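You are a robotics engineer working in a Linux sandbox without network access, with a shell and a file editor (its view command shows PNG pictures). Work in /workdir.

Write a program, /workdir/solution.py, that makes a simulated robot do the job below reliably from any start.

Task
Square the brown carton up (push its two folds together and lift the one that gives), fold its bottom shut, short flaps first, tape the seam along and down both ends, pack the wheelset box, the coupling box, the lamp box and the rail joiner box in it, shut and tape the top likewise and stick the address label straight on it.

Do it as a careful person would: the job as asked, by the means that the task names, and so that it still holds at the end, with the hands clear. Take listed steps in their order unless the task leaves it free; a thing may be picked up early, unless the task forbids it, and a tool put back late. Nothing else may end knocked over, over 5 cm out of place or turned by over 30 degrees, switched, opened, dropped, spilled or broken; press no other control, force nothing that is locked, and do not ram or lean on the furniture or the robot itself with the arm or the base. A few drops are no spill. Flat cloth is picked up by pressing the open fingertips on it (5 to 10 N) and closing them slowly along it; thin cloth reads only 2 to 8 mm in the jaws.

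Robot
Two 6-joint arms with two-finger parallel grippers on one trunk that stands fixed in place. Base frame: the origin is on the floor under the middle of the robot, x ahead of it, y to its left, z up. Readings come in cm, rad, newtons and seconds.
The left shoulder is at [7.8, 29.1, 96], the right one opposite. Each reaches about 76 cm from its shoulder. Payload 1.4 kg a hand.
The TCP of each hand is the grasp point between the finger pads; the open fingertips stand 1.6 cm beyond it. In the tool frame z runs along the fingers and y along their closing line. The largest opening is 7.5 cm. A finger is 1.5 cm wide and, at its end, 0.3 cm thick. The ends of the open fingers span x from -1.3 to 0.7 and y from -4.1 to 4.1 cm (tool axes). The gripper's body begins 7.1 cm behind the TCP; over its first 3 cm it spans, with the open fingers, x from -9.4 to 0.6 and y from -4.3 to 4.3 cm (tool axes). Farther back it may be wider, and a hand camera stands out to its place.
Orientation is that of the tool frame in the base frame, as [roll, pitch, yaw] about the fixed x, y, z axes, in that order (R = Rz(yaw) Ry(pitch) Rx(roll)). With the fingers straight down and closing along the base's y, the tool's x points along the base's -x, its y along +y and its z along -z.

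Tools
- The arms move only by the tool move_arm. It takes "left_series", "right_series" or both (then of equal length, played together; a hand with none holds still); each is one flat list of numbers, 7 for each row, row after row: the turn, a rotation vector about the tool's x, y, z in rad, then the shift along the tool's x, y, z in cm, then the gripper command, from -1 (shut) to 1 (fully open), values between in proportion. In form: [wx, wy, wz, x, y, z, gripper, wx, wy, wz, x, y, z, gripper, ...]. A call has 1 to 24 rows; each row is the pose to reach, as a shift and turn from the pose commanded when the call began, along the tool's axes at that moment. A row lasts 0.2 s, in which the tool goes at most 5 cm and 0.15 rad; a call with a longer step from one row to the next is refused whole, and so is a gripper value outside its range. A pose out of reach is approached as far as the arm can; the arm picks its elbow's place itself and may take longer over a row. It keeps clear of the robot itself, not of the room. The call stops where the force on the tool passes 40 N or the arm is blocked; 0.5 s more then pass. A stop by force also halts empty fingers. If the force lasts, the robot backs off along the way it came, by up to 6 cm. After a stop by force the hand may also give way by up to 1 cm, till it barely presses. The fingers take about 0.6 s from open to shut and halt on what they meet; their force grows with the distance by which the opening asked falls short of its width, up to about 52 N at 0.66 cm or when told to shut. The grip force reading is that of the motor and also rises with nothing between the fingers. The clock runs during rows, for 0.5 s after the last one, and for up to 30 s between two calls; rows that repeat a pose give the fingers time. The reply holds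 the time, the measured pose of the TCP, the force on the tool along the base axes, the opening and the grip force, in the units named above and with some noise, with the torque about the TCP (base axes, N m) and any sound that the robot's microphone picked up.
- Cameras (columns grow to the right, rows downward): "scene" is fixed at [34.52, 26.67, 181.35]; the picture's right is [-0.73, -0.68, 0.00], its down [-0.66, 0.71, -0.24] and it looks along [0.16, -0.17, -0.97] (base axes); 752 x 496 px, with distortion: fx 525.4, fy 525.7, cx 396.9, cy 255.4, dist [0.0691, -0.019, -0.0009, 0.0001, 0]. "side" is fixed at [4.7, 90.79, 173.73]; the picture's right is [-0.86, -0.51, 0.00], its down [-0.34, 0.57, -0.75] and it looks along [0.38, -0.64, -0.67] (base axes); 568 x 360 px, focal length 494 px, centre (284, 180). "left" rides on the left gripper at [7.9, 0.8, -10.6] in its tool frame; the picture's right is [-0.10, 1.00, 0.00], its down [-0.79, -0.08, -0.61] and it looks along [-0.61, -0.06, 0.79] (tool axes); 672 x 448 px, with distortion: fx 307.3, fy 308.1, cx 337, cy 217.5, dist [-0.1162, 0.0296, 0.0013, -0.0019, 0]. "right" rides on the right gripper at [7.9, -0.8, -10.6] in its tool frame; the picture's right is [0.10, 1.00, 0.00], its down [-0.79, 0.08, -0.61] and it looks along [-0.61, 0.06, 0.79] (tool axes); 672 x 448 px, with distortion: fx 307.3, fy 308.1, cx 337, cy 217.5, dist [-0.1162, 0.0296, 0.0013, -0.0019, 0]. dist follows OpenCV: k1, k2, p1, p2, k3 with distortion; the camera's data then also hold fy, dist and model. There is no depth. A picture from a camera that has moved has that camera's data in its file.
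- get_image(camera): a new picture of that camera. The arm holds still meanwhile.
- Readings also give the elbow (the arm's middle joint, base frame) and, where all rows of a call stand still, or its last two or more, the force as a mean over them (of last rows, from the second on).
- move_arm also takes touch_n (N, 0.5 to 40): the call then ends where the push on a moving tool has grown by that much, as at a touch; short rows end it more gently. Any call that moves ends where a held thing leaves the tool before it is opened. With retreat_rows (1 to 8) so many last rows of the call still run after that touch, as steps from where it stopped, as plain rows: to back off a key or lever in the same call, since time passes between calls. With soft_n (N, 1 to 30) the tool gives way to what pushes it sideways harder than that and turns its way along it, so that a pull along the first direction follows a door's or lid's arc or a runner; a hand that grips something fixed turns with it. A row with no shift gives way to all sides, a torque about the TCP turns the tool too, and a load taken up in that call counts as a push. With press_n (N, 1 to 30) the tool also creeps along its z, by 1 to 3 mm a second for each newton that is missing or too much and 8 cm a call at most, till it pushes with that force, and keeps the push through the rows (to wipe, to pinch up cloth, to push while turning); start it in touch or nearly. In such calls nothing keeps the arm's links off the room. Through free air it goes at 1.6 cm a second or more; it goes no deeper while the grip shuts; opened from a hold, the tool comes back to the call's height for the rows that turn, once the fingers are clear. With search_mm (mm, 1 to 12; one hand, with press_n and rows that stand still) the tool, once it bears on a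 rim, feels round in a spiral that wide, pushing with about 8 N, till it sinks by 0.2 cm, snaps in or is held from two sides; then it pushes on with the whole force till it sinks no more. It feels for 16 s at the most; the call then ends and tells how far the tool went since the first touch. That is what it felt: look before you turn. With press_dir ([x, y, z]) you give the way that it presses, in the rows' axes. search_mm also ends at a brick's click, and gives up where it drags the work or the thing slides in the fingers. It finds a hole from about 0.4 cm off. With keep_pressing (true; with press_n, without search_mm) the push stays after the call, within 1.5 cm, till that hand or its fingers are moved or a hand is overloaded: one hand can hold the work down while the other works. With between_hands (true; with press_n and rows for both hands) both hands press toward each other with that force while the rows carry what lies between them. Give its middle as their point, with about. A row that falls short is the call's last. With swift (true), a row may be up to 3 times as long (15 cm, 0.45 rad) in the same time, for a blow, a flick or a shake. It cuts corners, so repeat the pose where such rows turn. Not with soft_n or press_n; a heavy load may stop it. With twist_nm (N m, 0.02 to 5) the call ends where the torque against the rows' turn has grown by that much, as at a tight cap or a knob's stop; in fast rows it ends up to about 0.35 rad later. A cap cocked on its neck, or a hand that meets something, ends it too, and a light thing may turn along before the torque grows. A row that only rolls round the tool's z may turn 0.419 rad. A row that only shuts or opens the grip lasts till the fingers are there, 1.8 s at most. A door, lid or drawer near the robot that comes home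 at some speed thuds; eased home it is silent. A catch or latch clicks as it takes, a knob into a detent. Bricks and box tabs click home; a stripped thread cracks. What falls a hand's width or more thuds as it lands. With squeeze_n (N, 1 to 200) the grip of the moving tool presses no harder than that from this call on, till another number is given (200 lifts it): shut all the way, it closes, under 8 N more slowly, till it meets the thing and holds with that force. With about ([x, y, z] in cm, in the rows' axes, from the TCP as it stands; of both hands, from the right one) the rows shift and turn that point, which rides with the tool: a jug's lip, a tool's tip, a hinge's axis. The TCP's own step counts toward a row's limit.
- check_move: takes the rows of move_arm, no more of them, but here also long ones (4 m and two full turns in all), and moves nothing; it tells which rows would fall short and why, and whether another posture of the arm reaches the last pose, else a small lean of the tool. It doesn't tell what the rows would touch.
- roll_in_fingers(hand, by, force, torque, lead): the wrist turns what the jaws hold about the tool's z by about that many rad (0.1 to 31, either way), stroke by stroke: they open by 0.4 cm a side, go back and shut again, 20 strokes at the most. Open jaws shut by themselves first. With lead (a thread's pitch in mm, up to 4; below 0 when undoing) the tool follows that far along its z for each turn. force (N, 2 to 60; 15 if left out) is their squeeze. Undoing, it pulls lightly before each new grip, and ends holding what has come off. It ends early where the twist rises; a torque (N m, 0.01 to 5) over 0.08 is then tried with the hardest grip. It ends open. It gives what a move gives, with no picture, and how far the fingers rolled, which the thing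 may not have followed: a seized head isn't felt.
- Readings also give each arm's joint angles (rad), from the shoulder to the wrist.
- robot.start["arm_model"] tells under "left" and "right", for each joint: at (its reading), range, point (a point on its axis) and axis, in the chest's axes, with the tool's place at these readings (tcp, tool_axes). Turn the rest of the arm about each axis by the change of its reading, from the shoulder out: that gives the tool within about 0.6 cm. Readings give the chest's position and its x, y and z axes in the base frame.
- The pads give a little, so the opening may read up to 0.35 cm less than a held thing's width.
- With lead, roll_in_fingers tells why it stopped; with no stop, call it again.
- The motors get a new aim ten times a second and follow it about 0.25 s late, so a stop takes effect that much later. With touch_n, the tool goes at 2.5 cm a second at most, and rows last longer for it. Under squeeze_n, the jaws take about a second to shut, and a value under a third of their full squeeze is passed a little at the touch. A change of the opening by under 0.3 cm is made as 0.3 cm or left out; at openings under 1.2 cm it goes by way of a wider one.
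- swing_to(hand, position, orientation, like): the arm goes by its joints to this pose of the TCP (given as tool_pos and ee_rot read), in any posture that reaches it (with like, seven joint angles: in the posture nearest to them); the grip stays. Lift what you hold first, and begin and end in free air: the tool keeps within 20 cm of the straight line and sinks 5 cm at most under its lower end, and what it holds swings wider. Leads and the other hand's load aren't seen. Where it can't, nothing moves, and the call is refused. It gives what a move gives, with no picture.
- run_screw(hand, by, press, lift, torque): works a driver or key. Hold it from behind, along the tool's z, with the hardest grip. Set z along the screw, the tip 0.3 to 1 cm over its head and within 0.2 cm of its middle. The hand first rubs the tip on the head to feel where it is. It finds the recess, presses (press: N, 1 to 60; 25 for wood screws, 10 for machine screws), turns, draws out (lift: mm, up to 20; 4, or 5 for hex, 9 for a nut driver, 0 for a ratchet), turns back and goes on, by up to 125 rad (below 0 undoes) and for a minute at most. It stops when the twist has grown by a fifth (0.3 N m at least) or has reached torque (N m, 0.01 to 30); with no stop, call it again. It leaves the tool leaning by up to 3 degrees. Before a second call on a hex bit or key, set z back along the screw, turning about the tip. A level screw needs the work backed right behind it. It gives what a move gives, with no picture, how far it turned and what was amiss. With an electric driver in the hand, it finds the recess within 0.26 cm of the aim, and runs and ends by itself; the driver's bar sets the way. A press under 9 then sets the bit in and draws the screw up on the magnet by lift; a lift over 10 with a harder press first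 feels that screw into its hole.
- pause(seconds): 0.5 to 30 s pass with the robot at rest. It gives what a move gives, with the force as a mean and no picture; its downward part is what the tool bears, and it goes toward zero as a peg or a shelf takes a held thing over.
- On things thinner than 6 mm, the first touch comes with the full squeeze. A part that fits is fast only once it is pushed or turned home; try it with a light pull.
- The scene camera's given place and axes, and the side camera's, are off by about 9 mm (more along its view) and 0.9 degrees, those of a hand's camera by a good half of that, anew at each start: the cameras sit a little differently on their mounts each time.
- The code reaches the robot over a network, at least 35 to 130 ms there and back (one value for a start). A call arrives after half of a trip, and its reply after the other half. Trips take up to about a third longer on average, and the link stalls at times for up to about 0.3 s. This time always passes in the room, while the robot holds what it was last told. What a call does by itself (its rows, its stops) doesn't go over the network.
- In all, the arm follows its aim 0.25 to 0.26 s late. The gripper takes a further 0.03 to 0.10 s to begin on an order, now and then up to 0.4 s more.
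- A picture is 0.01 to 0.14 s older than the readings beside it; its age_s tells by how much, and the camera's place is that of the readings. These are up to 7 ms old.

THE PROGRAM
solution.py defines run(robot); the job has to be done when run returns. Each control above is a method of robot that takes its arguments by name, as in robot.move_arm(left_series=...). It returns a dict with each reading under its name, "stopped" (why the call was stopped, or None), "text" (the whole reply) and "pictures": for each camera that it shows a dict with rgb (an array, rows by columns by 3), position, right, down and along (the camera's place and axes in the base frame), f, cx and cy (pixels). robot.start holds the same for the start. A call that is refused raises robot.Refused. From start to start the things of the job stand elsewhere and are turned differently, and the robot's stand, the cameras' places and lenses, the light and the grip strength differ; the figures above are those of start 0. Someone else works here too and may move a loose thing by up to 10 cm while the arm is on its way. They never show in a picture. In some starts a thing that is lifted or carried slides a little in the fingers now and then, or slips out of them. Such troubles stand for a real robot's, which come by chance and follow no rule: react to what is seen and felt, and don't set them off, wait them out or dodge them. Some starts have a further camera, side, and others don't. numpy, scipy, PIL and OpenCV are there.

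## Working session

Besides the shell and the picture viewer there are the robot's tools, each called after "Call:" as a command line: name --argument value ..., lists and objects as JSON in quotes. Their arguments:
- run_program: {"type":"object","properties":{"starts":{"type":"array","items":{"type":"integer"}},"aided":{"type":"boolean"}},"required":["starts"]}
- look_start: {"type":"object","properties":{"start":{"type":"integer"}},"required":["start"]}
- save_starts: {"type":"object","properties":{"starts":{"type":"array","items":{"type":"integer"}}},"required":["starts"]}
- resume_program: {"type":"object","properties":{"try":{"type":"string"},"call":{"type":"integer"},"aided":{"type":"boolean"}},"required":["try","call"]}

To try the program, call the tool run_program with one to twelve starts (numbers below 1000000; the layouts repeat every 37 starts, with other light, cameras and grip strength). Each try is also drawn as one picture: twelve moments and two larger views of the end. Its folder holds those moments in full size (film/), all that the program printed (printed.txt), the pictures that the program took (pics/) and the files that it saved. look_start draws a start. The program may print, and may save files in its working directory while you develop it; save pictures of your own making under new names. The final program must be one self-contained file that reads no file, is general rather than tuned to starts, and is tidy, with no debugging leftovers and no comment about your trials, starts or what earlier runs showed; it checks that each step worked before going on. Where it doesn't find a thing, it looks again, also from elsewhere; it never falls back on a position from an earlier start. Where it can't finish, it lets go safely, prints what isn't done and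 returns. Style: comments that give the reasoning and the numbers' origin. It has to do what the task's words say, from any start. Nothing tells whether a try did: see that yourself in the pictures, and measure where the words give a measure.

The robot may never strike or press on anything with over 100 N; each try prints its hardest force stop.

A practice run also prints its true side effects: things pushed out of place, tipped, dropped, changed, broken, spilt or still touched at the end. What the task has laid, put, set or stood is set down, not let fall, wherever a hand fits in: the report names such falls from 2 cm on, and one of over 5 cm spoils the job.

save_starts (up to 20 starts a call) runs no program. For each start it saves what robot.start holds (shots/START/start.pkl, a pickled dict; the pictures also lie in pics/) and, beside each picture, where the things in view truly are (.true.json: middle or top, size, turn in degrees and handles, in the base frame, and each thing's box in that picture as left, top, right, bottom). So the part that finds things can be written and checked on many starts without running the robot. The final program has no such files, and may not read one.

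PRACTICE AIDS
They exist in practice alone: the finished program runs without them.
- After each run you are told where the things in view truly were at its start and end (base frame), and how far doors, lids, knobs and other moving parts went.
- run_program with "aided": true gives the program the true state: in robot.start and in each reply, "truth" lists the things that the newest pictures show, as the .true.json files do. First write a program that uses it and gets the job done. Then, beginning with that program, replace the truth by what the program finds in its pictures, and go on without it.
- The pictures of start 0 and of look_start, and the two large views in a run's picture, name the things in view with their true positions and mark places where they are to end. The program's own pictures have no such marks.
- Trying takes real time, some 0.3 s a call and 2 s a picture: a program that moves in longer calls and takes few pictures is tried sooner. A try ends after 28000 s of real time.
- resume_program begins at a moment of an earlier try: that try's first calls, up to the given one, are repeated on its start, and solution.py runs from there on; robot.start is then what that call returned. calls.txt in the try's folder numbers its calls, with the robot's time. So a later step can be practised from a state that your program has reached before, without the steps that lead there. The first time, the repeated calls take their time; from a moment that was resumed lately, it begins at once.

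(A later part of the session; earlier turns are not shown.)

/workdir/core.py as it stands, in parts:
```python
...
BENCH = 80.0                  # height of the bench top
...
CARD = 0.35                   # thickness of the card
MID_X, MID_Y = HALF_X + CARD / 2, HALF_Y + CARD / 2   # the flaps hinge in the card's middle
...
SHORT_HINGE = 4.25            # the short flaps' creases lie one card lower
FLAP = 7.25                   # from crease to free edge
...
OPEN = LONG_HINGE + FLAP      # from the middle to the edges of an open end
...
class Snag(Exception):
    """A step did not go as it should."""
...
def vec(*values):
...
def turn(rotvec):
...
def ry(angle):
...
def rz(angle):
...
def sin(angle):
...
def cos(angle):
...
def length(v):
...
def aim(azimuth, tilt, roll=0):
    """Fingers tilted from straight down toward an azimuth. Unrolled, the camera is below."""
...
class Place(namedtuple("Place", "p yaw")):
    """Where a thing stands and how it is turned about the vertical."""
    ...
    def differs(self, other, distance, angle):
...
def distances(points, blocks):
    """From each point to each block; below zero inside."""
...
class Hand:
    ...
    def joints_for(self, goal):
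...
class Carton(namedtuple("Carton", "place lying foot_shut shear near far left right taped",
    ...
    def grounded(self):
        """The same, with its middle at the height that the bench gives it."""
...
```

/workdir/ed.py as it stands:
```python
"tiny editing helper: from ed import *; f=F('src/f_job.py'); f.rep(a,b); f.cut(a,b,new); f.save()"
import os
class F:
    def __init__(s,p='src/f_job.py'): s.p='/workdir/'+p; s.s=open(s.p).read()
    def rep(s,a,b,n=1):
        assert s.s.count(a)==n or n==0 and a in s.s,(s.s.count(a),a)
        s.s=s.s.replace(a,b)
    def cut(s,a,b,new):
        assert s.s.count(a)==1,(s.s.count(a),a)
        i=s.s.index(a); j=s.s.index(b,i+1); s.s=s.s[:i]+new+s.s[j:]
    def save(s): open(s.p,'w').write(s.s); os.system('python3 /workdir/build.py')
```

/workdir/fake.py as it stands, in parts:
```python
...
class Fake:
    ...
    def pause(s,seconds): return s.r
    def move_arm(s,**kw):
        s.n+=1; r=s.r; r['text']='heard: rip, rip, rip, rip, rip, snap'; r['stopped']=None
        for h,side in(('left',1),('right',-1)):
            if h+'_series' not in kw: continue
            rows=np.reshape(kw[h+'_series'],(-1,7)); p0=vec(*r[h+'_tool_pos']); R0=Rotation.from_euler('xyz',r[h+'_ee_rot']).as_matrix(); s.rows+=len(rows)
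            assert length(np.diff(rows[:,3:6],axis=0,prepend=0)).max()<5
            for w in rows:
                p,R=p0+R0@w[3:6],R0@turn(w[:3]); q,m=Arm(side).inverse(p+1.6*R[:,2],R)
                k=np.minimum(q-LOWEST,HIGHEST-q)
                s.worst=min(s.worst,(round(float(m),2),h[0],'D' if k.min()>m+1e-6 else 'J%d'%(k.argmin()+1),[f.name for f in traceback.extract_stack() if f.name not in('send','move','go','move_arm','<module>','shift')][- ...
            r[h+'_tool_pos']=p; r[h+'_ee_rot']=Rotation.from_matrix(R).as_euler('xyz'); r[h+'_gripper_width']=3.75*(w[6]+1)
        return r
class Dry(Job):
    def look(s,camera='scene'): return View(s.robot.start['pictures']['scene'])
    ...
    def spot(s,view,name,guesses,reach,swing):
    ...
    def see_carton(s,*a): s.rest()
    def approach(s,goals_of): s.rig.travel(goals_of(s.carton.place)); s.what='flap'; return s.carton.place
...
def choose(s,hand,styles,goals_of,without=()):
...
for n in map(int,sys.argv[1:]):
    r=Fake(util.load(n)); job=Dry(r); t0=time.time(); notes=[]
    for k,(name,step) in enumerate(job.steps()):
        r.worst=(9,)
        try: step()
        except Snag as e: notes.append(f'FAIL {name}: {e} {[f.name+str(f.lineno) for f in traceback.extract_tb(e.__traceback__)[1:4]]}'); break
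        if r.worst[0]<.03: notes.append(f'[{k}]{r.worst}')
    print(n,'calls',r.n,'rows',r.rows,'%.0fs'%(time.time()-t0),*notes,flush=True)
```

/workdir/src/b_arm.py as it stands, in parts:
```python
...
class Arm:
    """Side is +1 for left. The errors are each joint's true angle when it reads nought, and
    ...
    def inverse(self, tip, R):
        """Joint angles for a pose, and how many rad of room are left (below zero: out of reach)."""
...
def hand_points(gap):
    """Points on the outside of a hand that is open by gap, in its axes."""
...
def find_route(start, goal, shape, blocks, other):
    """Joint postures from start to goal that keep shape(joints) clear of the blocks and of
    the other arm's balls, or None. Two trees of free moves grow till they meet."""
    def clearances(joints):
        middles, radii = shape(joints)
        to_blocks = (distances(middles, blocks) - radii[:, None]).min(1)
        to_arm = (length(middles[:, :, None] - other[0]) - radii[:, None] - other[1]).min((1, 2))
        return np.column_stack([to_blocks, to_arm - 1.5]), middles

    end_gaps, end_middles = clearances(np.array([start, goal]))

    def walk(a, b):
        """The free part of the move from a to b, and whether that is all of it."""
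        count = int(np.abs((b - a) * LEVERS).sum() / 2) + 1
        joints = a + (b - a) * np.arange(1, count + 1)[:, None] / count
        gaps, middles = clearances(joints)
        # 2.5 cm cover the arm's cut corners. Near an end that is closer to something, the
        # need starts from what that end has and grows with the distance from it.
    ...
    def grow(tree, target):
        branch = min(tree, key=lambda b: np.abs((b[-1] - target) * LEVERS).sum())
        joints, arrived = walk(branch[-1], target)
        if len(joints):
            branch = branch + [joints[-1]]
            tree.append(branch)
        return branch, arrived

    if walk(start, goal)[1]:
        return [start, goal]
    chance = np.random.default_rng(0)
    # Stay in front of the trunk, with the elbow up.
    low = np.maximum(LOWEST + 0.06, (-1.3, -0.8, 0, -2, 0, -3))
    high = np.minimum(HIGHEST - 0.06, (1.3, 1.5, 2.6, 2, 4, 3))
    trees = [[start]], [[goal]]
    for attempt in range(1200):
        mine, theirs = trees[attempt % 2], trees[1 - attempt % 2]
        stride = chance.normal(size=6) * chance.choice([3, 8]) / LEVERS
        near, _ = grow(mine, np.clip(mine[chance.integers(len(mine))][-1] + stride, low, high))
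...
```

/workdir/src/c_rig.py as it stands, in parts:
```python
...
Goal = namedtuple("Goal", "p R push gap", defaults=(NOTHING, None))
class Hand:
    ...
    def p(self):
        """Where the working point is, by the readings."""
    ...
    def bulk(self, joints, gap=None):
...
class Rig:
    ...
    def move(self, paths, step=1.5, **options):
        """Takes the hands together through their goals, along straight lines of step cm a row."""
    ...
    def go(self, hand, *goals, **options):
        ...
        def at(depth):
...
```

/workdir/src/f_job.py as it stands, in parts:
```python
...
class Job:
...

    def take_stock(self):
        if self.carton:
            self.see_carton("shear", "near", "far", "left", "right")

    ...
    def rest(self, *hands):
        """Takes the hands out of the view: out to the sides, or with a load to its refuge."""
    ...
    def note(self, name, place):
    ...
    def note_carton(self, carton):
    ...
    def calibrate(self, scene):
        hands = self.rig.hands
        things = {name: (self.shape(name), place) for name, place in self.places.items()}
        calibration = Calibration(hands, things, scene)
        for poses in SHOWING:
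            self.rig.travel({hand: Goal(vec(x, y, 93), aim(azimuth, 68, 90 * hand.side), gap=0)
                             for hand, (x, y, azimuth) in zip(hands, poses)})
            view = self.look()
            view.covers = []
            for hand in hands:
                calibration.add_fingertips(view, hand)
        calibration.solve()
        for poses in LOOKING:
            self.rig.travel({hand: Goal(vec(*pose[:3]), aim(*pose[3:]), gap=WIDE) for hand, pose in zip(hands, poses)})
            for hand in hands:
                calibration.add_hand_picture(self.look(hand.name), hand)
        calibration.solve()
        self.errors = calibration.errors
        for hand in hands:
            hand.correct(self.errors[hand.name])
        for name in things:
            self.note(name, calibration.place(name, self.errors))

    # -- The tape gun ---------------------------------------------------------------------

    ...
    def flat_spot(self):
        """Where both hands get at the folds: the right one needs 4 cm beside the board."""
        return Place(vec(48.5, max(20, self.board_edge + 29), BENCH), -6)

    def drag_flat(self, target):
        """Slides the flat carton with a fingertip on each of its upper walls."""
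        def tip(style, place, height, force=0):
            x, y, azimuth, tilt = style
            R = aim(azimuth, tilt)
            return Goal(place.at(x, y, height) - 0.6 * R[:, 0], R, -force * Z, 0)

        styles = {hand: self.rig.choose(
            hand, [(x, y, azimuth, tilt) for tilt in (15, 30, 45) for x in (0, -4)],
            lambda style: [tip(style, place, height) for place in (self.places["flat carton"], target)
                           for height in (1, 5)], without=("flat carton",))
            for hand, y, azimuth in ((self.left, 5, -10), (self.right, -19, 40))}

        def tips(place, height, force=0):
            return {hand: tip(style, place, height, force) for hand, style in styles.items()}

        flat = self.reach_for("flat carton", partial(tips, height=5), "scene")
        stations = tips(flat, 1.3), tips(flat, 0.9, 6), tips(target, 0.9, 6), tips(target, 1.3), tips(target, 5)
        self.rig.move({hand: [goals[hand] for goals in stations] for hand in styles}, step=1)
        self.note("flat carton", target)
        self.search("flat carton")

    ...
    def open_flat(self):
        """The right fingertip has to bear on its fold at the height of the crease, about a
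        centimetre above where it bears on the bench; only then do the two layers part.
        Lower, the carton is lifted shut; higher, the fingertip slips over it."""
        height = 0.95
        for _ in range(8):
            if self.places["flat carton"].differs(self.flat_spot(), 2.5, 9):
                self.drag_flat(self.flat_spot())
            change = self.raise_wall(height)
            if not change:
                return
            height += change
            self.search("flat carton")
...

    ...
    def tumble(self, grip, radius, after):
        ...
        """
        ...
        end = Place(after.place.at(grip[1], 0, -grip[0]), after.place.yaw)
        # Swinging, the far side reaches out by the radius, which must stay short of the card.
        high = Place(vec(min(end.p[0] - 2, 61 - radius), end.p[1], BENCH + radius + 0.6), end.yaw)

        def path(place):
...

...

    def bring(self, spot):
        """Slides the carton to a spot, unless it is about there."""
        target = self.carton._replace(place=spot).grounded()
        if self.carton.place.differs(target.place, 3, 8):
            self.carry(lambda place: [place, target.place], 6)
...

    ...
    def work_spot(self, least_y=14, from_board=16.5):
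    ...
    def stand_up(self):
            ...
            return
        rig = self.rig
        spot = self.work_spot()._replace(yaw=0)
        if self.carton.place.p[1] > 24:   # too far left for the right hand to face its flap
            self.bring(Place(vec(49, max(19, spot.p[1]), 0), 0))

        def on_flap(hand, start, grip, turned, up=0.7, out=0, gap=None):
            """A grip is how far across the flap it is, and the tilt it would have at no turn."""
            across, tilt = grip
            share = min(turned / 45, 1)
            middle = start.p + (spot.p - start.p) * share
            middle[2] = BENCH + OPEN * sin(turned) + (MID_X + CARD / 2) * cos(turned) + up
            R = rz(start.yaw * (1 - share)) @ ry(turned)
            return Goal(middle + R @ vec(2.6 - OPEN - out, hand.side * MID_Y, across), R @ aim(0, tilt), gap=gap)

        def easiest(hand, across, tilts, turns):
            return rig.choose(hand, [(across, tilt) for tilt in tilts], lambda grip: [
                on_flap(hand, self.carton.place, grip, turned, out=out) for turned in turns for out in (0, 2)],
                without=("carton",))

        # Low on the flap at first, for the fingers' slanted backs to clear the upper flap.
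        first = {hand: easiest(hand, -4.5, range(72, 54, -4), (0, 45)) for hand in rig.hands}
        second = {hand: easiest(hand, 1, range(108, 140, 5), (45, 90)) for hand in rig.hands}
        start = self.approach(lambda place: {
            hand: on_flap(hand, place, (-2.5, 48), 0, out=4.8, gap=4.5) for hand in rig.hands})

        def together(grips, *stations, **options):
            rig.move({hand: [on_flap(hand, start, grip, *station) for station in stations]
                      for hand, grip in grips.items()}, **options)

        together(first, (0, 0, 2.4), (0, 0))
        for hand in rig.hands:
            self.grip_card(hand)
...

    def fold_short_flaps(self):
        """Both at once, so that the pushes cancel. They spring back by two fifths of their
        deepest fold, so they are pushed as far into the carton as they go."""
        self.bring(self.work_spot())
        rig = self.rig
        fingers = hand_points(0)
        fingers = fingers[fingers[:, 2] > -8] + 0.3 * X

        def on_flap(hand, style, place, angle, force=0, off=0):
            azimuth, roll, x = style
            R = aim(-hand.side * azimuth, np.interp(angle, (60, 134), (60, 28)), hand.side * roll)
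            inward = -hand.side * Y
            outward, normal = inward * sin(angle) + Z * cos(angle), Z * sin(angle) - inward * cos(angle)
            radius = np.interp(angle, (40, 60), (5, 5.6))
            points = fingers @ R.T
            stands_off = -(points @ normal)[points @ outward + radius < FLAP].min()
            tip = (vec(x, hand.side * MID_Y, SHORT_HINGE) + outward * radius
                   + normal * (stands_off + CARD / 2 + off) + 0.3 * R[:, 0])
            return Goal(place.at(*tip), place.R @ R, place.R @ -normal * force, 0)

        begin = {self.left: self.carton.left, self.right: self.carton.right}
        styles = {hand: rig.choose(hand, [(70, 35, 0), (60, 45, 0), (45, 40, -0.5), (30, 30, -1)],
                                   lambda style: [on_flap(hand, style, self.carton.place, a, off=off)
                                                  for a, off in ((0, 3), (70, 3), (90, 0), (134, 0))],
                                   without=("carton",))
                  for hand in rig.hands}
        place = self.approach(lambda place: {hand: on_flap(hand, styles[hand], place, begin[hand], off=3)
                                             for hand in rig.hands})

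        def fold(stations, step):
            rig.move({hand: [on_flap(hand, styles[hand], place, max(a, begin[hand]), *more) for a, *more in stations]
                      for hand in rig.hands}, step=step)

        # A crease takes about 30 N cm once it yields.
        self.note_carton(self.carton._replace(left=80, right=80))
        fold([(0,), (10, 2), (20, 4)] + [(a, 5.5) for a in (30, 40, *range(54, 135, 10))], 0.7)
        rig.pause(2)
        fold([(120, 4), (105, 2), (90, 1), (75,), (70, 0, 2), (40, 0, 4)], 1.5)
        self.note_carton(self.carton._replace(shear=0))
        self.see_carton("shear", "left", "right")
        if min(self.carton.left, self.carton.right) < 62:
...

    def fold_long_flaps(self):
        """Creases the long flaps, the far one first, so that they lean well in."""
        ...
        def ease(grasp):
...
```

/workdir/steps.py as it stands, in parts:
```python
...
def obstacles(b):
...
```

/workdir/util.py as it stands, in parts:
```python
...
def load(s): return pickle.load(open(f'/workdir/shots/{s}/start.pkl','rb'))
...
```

```bash
cd /workdir && cat > /tmp/e.py <<'EOF'
from ed import *
f=F('src/c_rig.py')
f.rep('''    end_gaps, end_middles''','''    end_gaps, end_middles''',0) if False else None
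f.save()
f=F('src/b_arm.py')
f.rep('''    if walk(start, goal)[1]:
        return [start, goal]
''','''    if end_gaps[1, -1] < 0.5:   # the robot would stop short of the other arm
        return None
    if walk(start, goal)[1]:
        return [start, goal]
''')
f.save()
f=F('src/f_job.py')
f.rep('''    def take_stock(self):
        if self.carton:''','''    def take_stock(self):
        self.rest()
        if self.carton:''')
f.rep('''            self.note(name, calibration.place(name, self.errors))
''','''            self.note(name, calibration.place(name, self.errors))
        self.rest()
''')
f.cut('''        """Where both hands get at the folds''','''    def drag_flat''','''        """Where both hands get at the folds, the right one 4 cm beside the board, and then
        at the short flaps: far out, but short of the card, which is 35 cm behind the front."""
        y = max(20, self.board_edge + 29)
        return Place(vec(min(51.5, self.front + 20.5), y, BENCH), np.interp(y, (26, 32), (-6, -1)))

''')
f.rep('''.differs(self.flat_spot(), 2.5, 9)''','''.differs(self.flat_spot(), 2, 6)''')
# tumble
f.rep('''        # Swinging, the far side reaches out by the radius, which must stay short of the card.
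        high = Place(vec(min(end.p[0] - 2, 61 - radius), end.p[1], BENCH + radius + 0.6), end.yaw)''','''        # Swinging, the far side reaches out by the radius, which must stay short of the card.
        # The hands sag by 0.4 cm, and the carton creeps down in the pinch by up to 1 cm.
        high = Place(vec(min(end.p[0] - 2, 61 - radius), end.p[1], BENCH + radius + 2.2), end.yaw)''')
# stand_up
f.cut('''        spot = self.work_spot()._replace(yaw=0)''','''        def together(grips''','''        spot = self.work_spot()

        def on_flap(hand, start, grip, turned, up=0.7, out=0, gap=None):
            """A grip is how far across the flap it is, and the tilt it would have at no turn."""
            across, tilt = grip
            middle = start.p + (spot.p - start.p) * min(turned / 45, 1)
            middle[2] = BENCH + OPEN * sin(turned) + (MID_X + CARD / 2) * cos(turned) + up
            R = rz(np.interp(turned, (0, 45, 90), (start.yaw, -4, spot.yaw))) @ ry(turned)
            return Goal(middle + R @ vec(2.6 - OPEN - out, hand.side * MID_Y, across), R @ aim(0, tilt), gap=gap)

        def easiest(hand, across, tilts, stations):
            def goals(grip):
                return [on_flap(hand, self.carton.place, grip, turned, out=out) for turned, out in stations]

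            grip = rig.choose(hand, [(across, tilt) for tilt in tilts], goals, without=("carton",))
            return grip, rig.ease(hand, goals(grip), without=("carton",))

        # Low on the flap at first, for the fingers' slanted backs to clear the upper flap.
        def first_grip(hand):
            return easiest(hand, -4.8, (72, 68, 65, 62), ((0, 3.5), (0, 0), (45, 0)))

        if min(first_grip(hand)[1] for hand in rig.hands) < 0.15:
            self.bring(self.flat_spot(), 0)
        first = {hand: first_grip(hand)[0] for hand in rig.hands}
        second = {hand: easiest(hand, 1, range(108, 140, 5), ((45, 0), (90, 0), (90, 3)))[0] for hand in rig.hands}
        start = self.approach(lambda place: {
            hand: on_flap(hand, place, grip, 0, 0, 3.5, 4.5) for hand, grip in first.items()})

''')
f.rep("        together(first, (0, 0, 2.4), (0, 0))\n","        together(first, (0, 0))\n")
f.rep('''    def bring(self, spot):
        """Slides the carton to a spot, unless it is about there."""
        target = self.carton._replace(place=spot).grounded()
        if self.carton.place.differs(target.place, 3, 8):''','''    def bring(self, spot, within=3):
        """Slides the carton to a spot, unless it is about there."""
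        target = self.carton._replace(place=spot).grounded()
        if self.carton.place.differs(target.place, within, 8):''')
f.cut('''    def fold_short_flaps(self):''','''    def fold_long_flaps''','''    def fold_short_flaps(self):
        """A push on one flap would slide the light carton, so each is first creased while
        the other hand backs the opposite wall. They spring back by two fifths of their
        deepest fold, so both are then pushed as far into the carton as they go."""
        for hand in self.rig.hands:
            if getattr(self.carton, hand.name) < 30:
                self.push_short_flaps([hand], 84)
        self.push_short_flaps(self.rig.hands, 134)
        if min(self.carton.left, self.carton.right) < 62:
            raise Snag("a short flap stands up again")

    def push_short_flaps(self, pushers, deepest):
        self.bring(self.work_spot())
        rig = self.rig
        begin = {hand: getattr(self.carton, hand.name) for hand in pushers}
        fingers = hand_points(0)
        fingers = fingers[fingers[:, 2] > -8] + 0.3 * X

        def on_flap(hand, style, place, angle, force=5.5, off=0):
            if hand in pushers:
                # A crease yields at about 30 N cm, 27 degrees from where it rests.
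                angle, radius = max(angle, begin[hand]), np.interp(angle, (40, 60), (5, 5.6))
                force = min(force, 0.2 * (angle - begin[hand]))
            else:
                angle, radius, force = 0, -1.5, min(force, 0.2 * angle) * cos(angle)
            azimuth, roll, x = style
            R = aim(-hand.side * azimuth, np.interp(angle, (60, 134), (60, 28)), hand.side * roll)
            inward = -hand.side * Y
            outward, normal = inward * sin(angle) + Z * cos(angle), Z * sin(angle) - inward * cos(angle)
            points = fingers @ R.T
            stands_off = -(points @ normal)[points @ outward + radius < FLAP].min()
            tip = (vec(x, hand.side * MID_Y, SHORT_HINGE) + outward * radius
                   + normal * (stands_off + CARD / 2 + off) + 0.3 * R[:, 0])
            return Goal(place.at(*tip), place.R @ R, place.R @ -normal * force, 0)

        styles = {hand: rig.choose(hand, [(70, 35, 0), (60, 45, 0), (45, 40, -0.5), (30, 30, -1)],
                                   lambda style: [on_flap(hand, style, self.carton.place, a, off=off)
                                                  for a, off in ((0, 3), (70, 3), (90, 0), (deepest, 0))],
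                                   without=("carton",))
                  for hand in rig.hands}
        place = self.approach(lambda place: {hand: on_flap(hand, styles[hand], place, 0, off=3) for hand in rig.hands})

        def fold(stations, step):
            rig.move({hand: [on_flap(hand, styles[hand], place, *station) for station in stations]
                      for hand in rig.hands}, step=step)

        self.note_carton(self.carton._replace(**{hand.name: 0.58 * deepest for hand in pushers}))
        fold([(a,) for a in (0, *range(14, deepest + 1, 10))], 0.7)
        rig.pause(2)
        fold([(share * deepest, force) for share, force in ((0.9, 4), (0.78, 2), (0.67, 1), (0.56, 0))]
             + [(0.52 * deepest, 0, 2), (35, 0, 4)], 1.5)
        self.see_carton("shear", "left", "right")

''')
f.save()
f=F('fake.py')
f.rep('''            r[h+'_tool_pos']=p;''','''                if rig:
                    hd=rig[0].left if side>0 else rig[0].right; mid,rad=Arm(side).bulk(q,3.75*(w[6]+1))
                    if 'trunk' in rig[0].obstacles: s.body=min(s.body,(round(float((distances(mid,rig[0].obstacles['trunk'])-rad[:,None]).min()),1),h[0],who))
            r[h+'_tool_pos']=p;''')
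f.rep("[f.name for f in traceback.extract_stack() if f.name not in('send','move','go','move_arm','<module>','shift')][-1]))","who))")
f.rep("        for h,side in(('left',1),('right',-1)):","        who=[f.name for f in traceback.extract_stack() if f.name not in('send','move','go','move_arm','<module>','shift')][-1]\n        for h,side in(('left',1),('right',-1)):")
f.rep("        return r\nclass Dry","""        B=[Arm(sd).bulk(Arm(sd).inverse(vec(*r[h+'_tool_pos'])+1.6*(R:=Rotation.from_euler('xyz',r[h+'_ee_rot']).as_matrix())[:,2],R)[0],r[h+'_gripper_width']) for h,sd in(('left',1),('right',-1))]
        s.arms=min(s.arms,(round(float((length(B[0][0][:,None]-B[1][0])-B[0][1][:,None]-B[1][1]).min()),1),who))
        return r
rig=[]
class Dry""")
f.rep("t0=time.time(); notes=[]","t0=time.time(); notes=[]; rig[:]=[job.rig]")
f.rep("        r.worst=(9,)\n","        r.worst=r.body=r.arms=(9,)\n")
f.rep("notes.append(f'[{k}]{r.worst}')","notes.append(f'[{k}]{r.worst}')\n        if r.body[0]<.5: notes.append(f'[{k}]body{r.body}')\n        if r.arms[0]<2: notes.append(f'[{k}]arms{r.arms}')")
f.save()
EOF
python3 /tmp/e.py; export OMP_NUM_THREADS=1; python3 fake.py 20 5 0 21 3 > /tmp/a.txt & python3 fake.py 1 22 16 25 9 > /tmp/b.txt; wait; cat /tmp/a.txt /tmp/b.txt
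```

```text
20 calls 48 rows 486 82s easiest:r ease -1.4 FAIL stand the carton bottom up: there is no free way for the left and right hand ['stand_up1711', 'approach38', 'travel535']
5 calls 48 rows 493 75s easiest:r ease -1.4 FAIL stand the carton bottom up: there is no free way for the left and right hand ['stand_up1711', 'approach38', 'travel535']
0 calls 47 rows 479 72s easiest:r ease -1.8 FAIL stand the carton bottom up: there is no free way for the left and right hand ['stand_up1711', 'approach38', 'travel535']
21 calls 135 rows 1560 46s raise_wall:r ease -0.7 [2](-0.09, 'r', 'D', 'raise_wall') easiest:l ease -0.9 easiest:r ease -0.8 carry:l ease 0.1 easiest:l ease 0.2 easiest:r ease -0.8 easiest:r ease -4.1 [3](-0.6, 'r', 'D', 'stand_up') push_short_flaps:r ease -0.7 [4](-0.09, 'r', 'D', 'fold') FAIL tape the bottom: there is no free way for the left hand ['tape1883', 'lay_strip1951', 'travel535']
3 calls 50 rows 503 10s raise_wall:r ease -1.4 [2](-0.2, 'r', 'D', 'raise_wall') easiest:r ease -1.0 carry:l ease -0.8 FAIL stand the carton bottom up: the left hand can't reach [52. 50. 88.] ['stand_up1708', 'bring1639', 'carry1665']
1 calls 128 rows 1465 39s easiest:r ease -1.4 [3](-0.31, 'r', 'J4', 'stand_up') FAIL tape the bottom: there is no free way for the left hand ['tape1883', 'lay_strip1951', 'travel535']
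22 calls 47 rows 475 75s easiest:r ease -1.8 FAIL stand the carton bottom up: there is no free way for the left and right hand ['stand_up1711', 'approach38', 'travel535']
16 calls 55 rows 575 71s easiest:l ease 0.0 easiest:r ease -1.7 FAIL stand the carton bottom up: there is no free way for the left and right hand ['stand_up1711', 'approach38', 'travel535']
25 calls 48 rows 488 78s easiest:r ease -1.8 FAIL stand the carton bottom up: there is no free way for the left and right hand ['stand_up1711', 'approach38', 'travel535']
9 calls 47 rows 486 66s easiest:r ease -1.4 FAIL stand the carton bottom up: there is no free way for the left and right hand ['stand_up1711', 'approach38', 'travel535']
```

```bash
cd /workdir && cat > t_su.py <<'EOF'
import util; from dev import *
rig=Rig(type('R',(),{'start':util.load(31)}))
def g(hand,P,turned,across,tilt,out=0):
    R=P.R@ry(turned); m=vec(*P.p[:2],BENCH+OPEN*sin(turned)+7.6*cos(turned)+.5)
    return Goal(m+R@vec(2.6-OPEN-out,hand.side*MID_Y,across),R@aim(0,tilt),gap=4.5)
for x,y in((45,14),(48,14),(48,19.5)):
 for h in rig.hands:
  for across in(1,-2):
    print(x,y,h.name[0],across,end=': ')
    for yaw in(45,0,-10,-16,-22):
        print(' | y%d'%yaw,*['%3.0f'%np.degrees(h.joints_for(g(h,Place(vec(x,y,0),yaw if yaw<1 else -4),45 if yaw>1 else 90,across,t))[1]) for t in(108,118,128,138)],end='')
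    print()
EOF
python3 t_su.py
```

```text
45 14 l 1:  | y45  37  26  15   5 | y0  13  29  44  60 | y-10  11  28  45  61 | y-16   7  25  44  60 | y-22   3  21  40  59
45 14 l -2:  | y45  30  19   8  -2 | y0  16  30  44  59 | y-10  15  30  45  60 | y-16  13  29  44  60 | y-22  11  28  43  59
45 14 r 1:  | y45  33  25  18  16 | y0 -29 -14   1  18 | y-10 -25 -14  -2  11 | y-16 -24 -15  -5   6 | y-22 -23 -16 -11  -1
45 14 r -2:  | y45  32  23  15  13 | y0 -20  -6   8  24 | y-10 -19  -9   3  15 | y-16 -19 -12  -2   7 | y-22 -20 -15 -14  -1
48 14 l 1:  | y45  41  29  19  10 | y0   7  25  44  60 | y-10   0  19  39  59 | y-16  -4  15  34  55 | y-22  -8  10  30  50
48 14 l -2:  | y45  33  22  12   3 | y0  13  29  44  60 | y-10  11  28  45  60 | y-16   7  25  44  60 | y-22   3  20  39  58
48 14 r 1:  | y45  36  28  22  20 | y0 -37 -22  -6  11 | y-10 -34 -21  -8   5 | y-16 -32 -22 -11   0 | y-22 -31 -23 -15  -6
48 14 r -2:  | y45  34  26  19  17 | y0 -29 -14   1  18 | y-10 -27 -15  -3   9 | y-16 -27 -17  -7   3 | y-22 -27 -20 -13  -8
48 19.5 l 1:  | y45  40  29  18   9 | y0   8  27  44  61 | y-10   2  20  39  59 | y-16  -3  15  34  54 | y-22  -9  11  29  49
48 19.5 l -2:  | y45  33  22  12   3 | y0  14  30  45  60 | y-10  11  28  44  60 | y-16   8  25  42  58 | y-22   3  20  38  56
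48 19.5 r 1:  | y45  23  25  19  17 | y0 -52 -37 -22  -6 | y-10 -49 -37 -25 -13 | y-16 -48 -38 -29 -19 | y-22 -47 -40 -33 -26
48 19.5 r -2:  | y45  30  23  17  14 | y0 -44 -30 -15  -0 | y-10 -42 -32 -21  -9 | y-16 -43 -34 -26 -17 | y-22 -43 -37 -31 -25
```

```bash
cd /workdir; wc -l src/*.py
```

```text
   143 src/a_base.py
   170 src/b_arm.py
   264 src/c_rig.py
   409 src/d_vision.py
   121 src/e_calib.py
  1047 src/f_job.py
  2154 total
```

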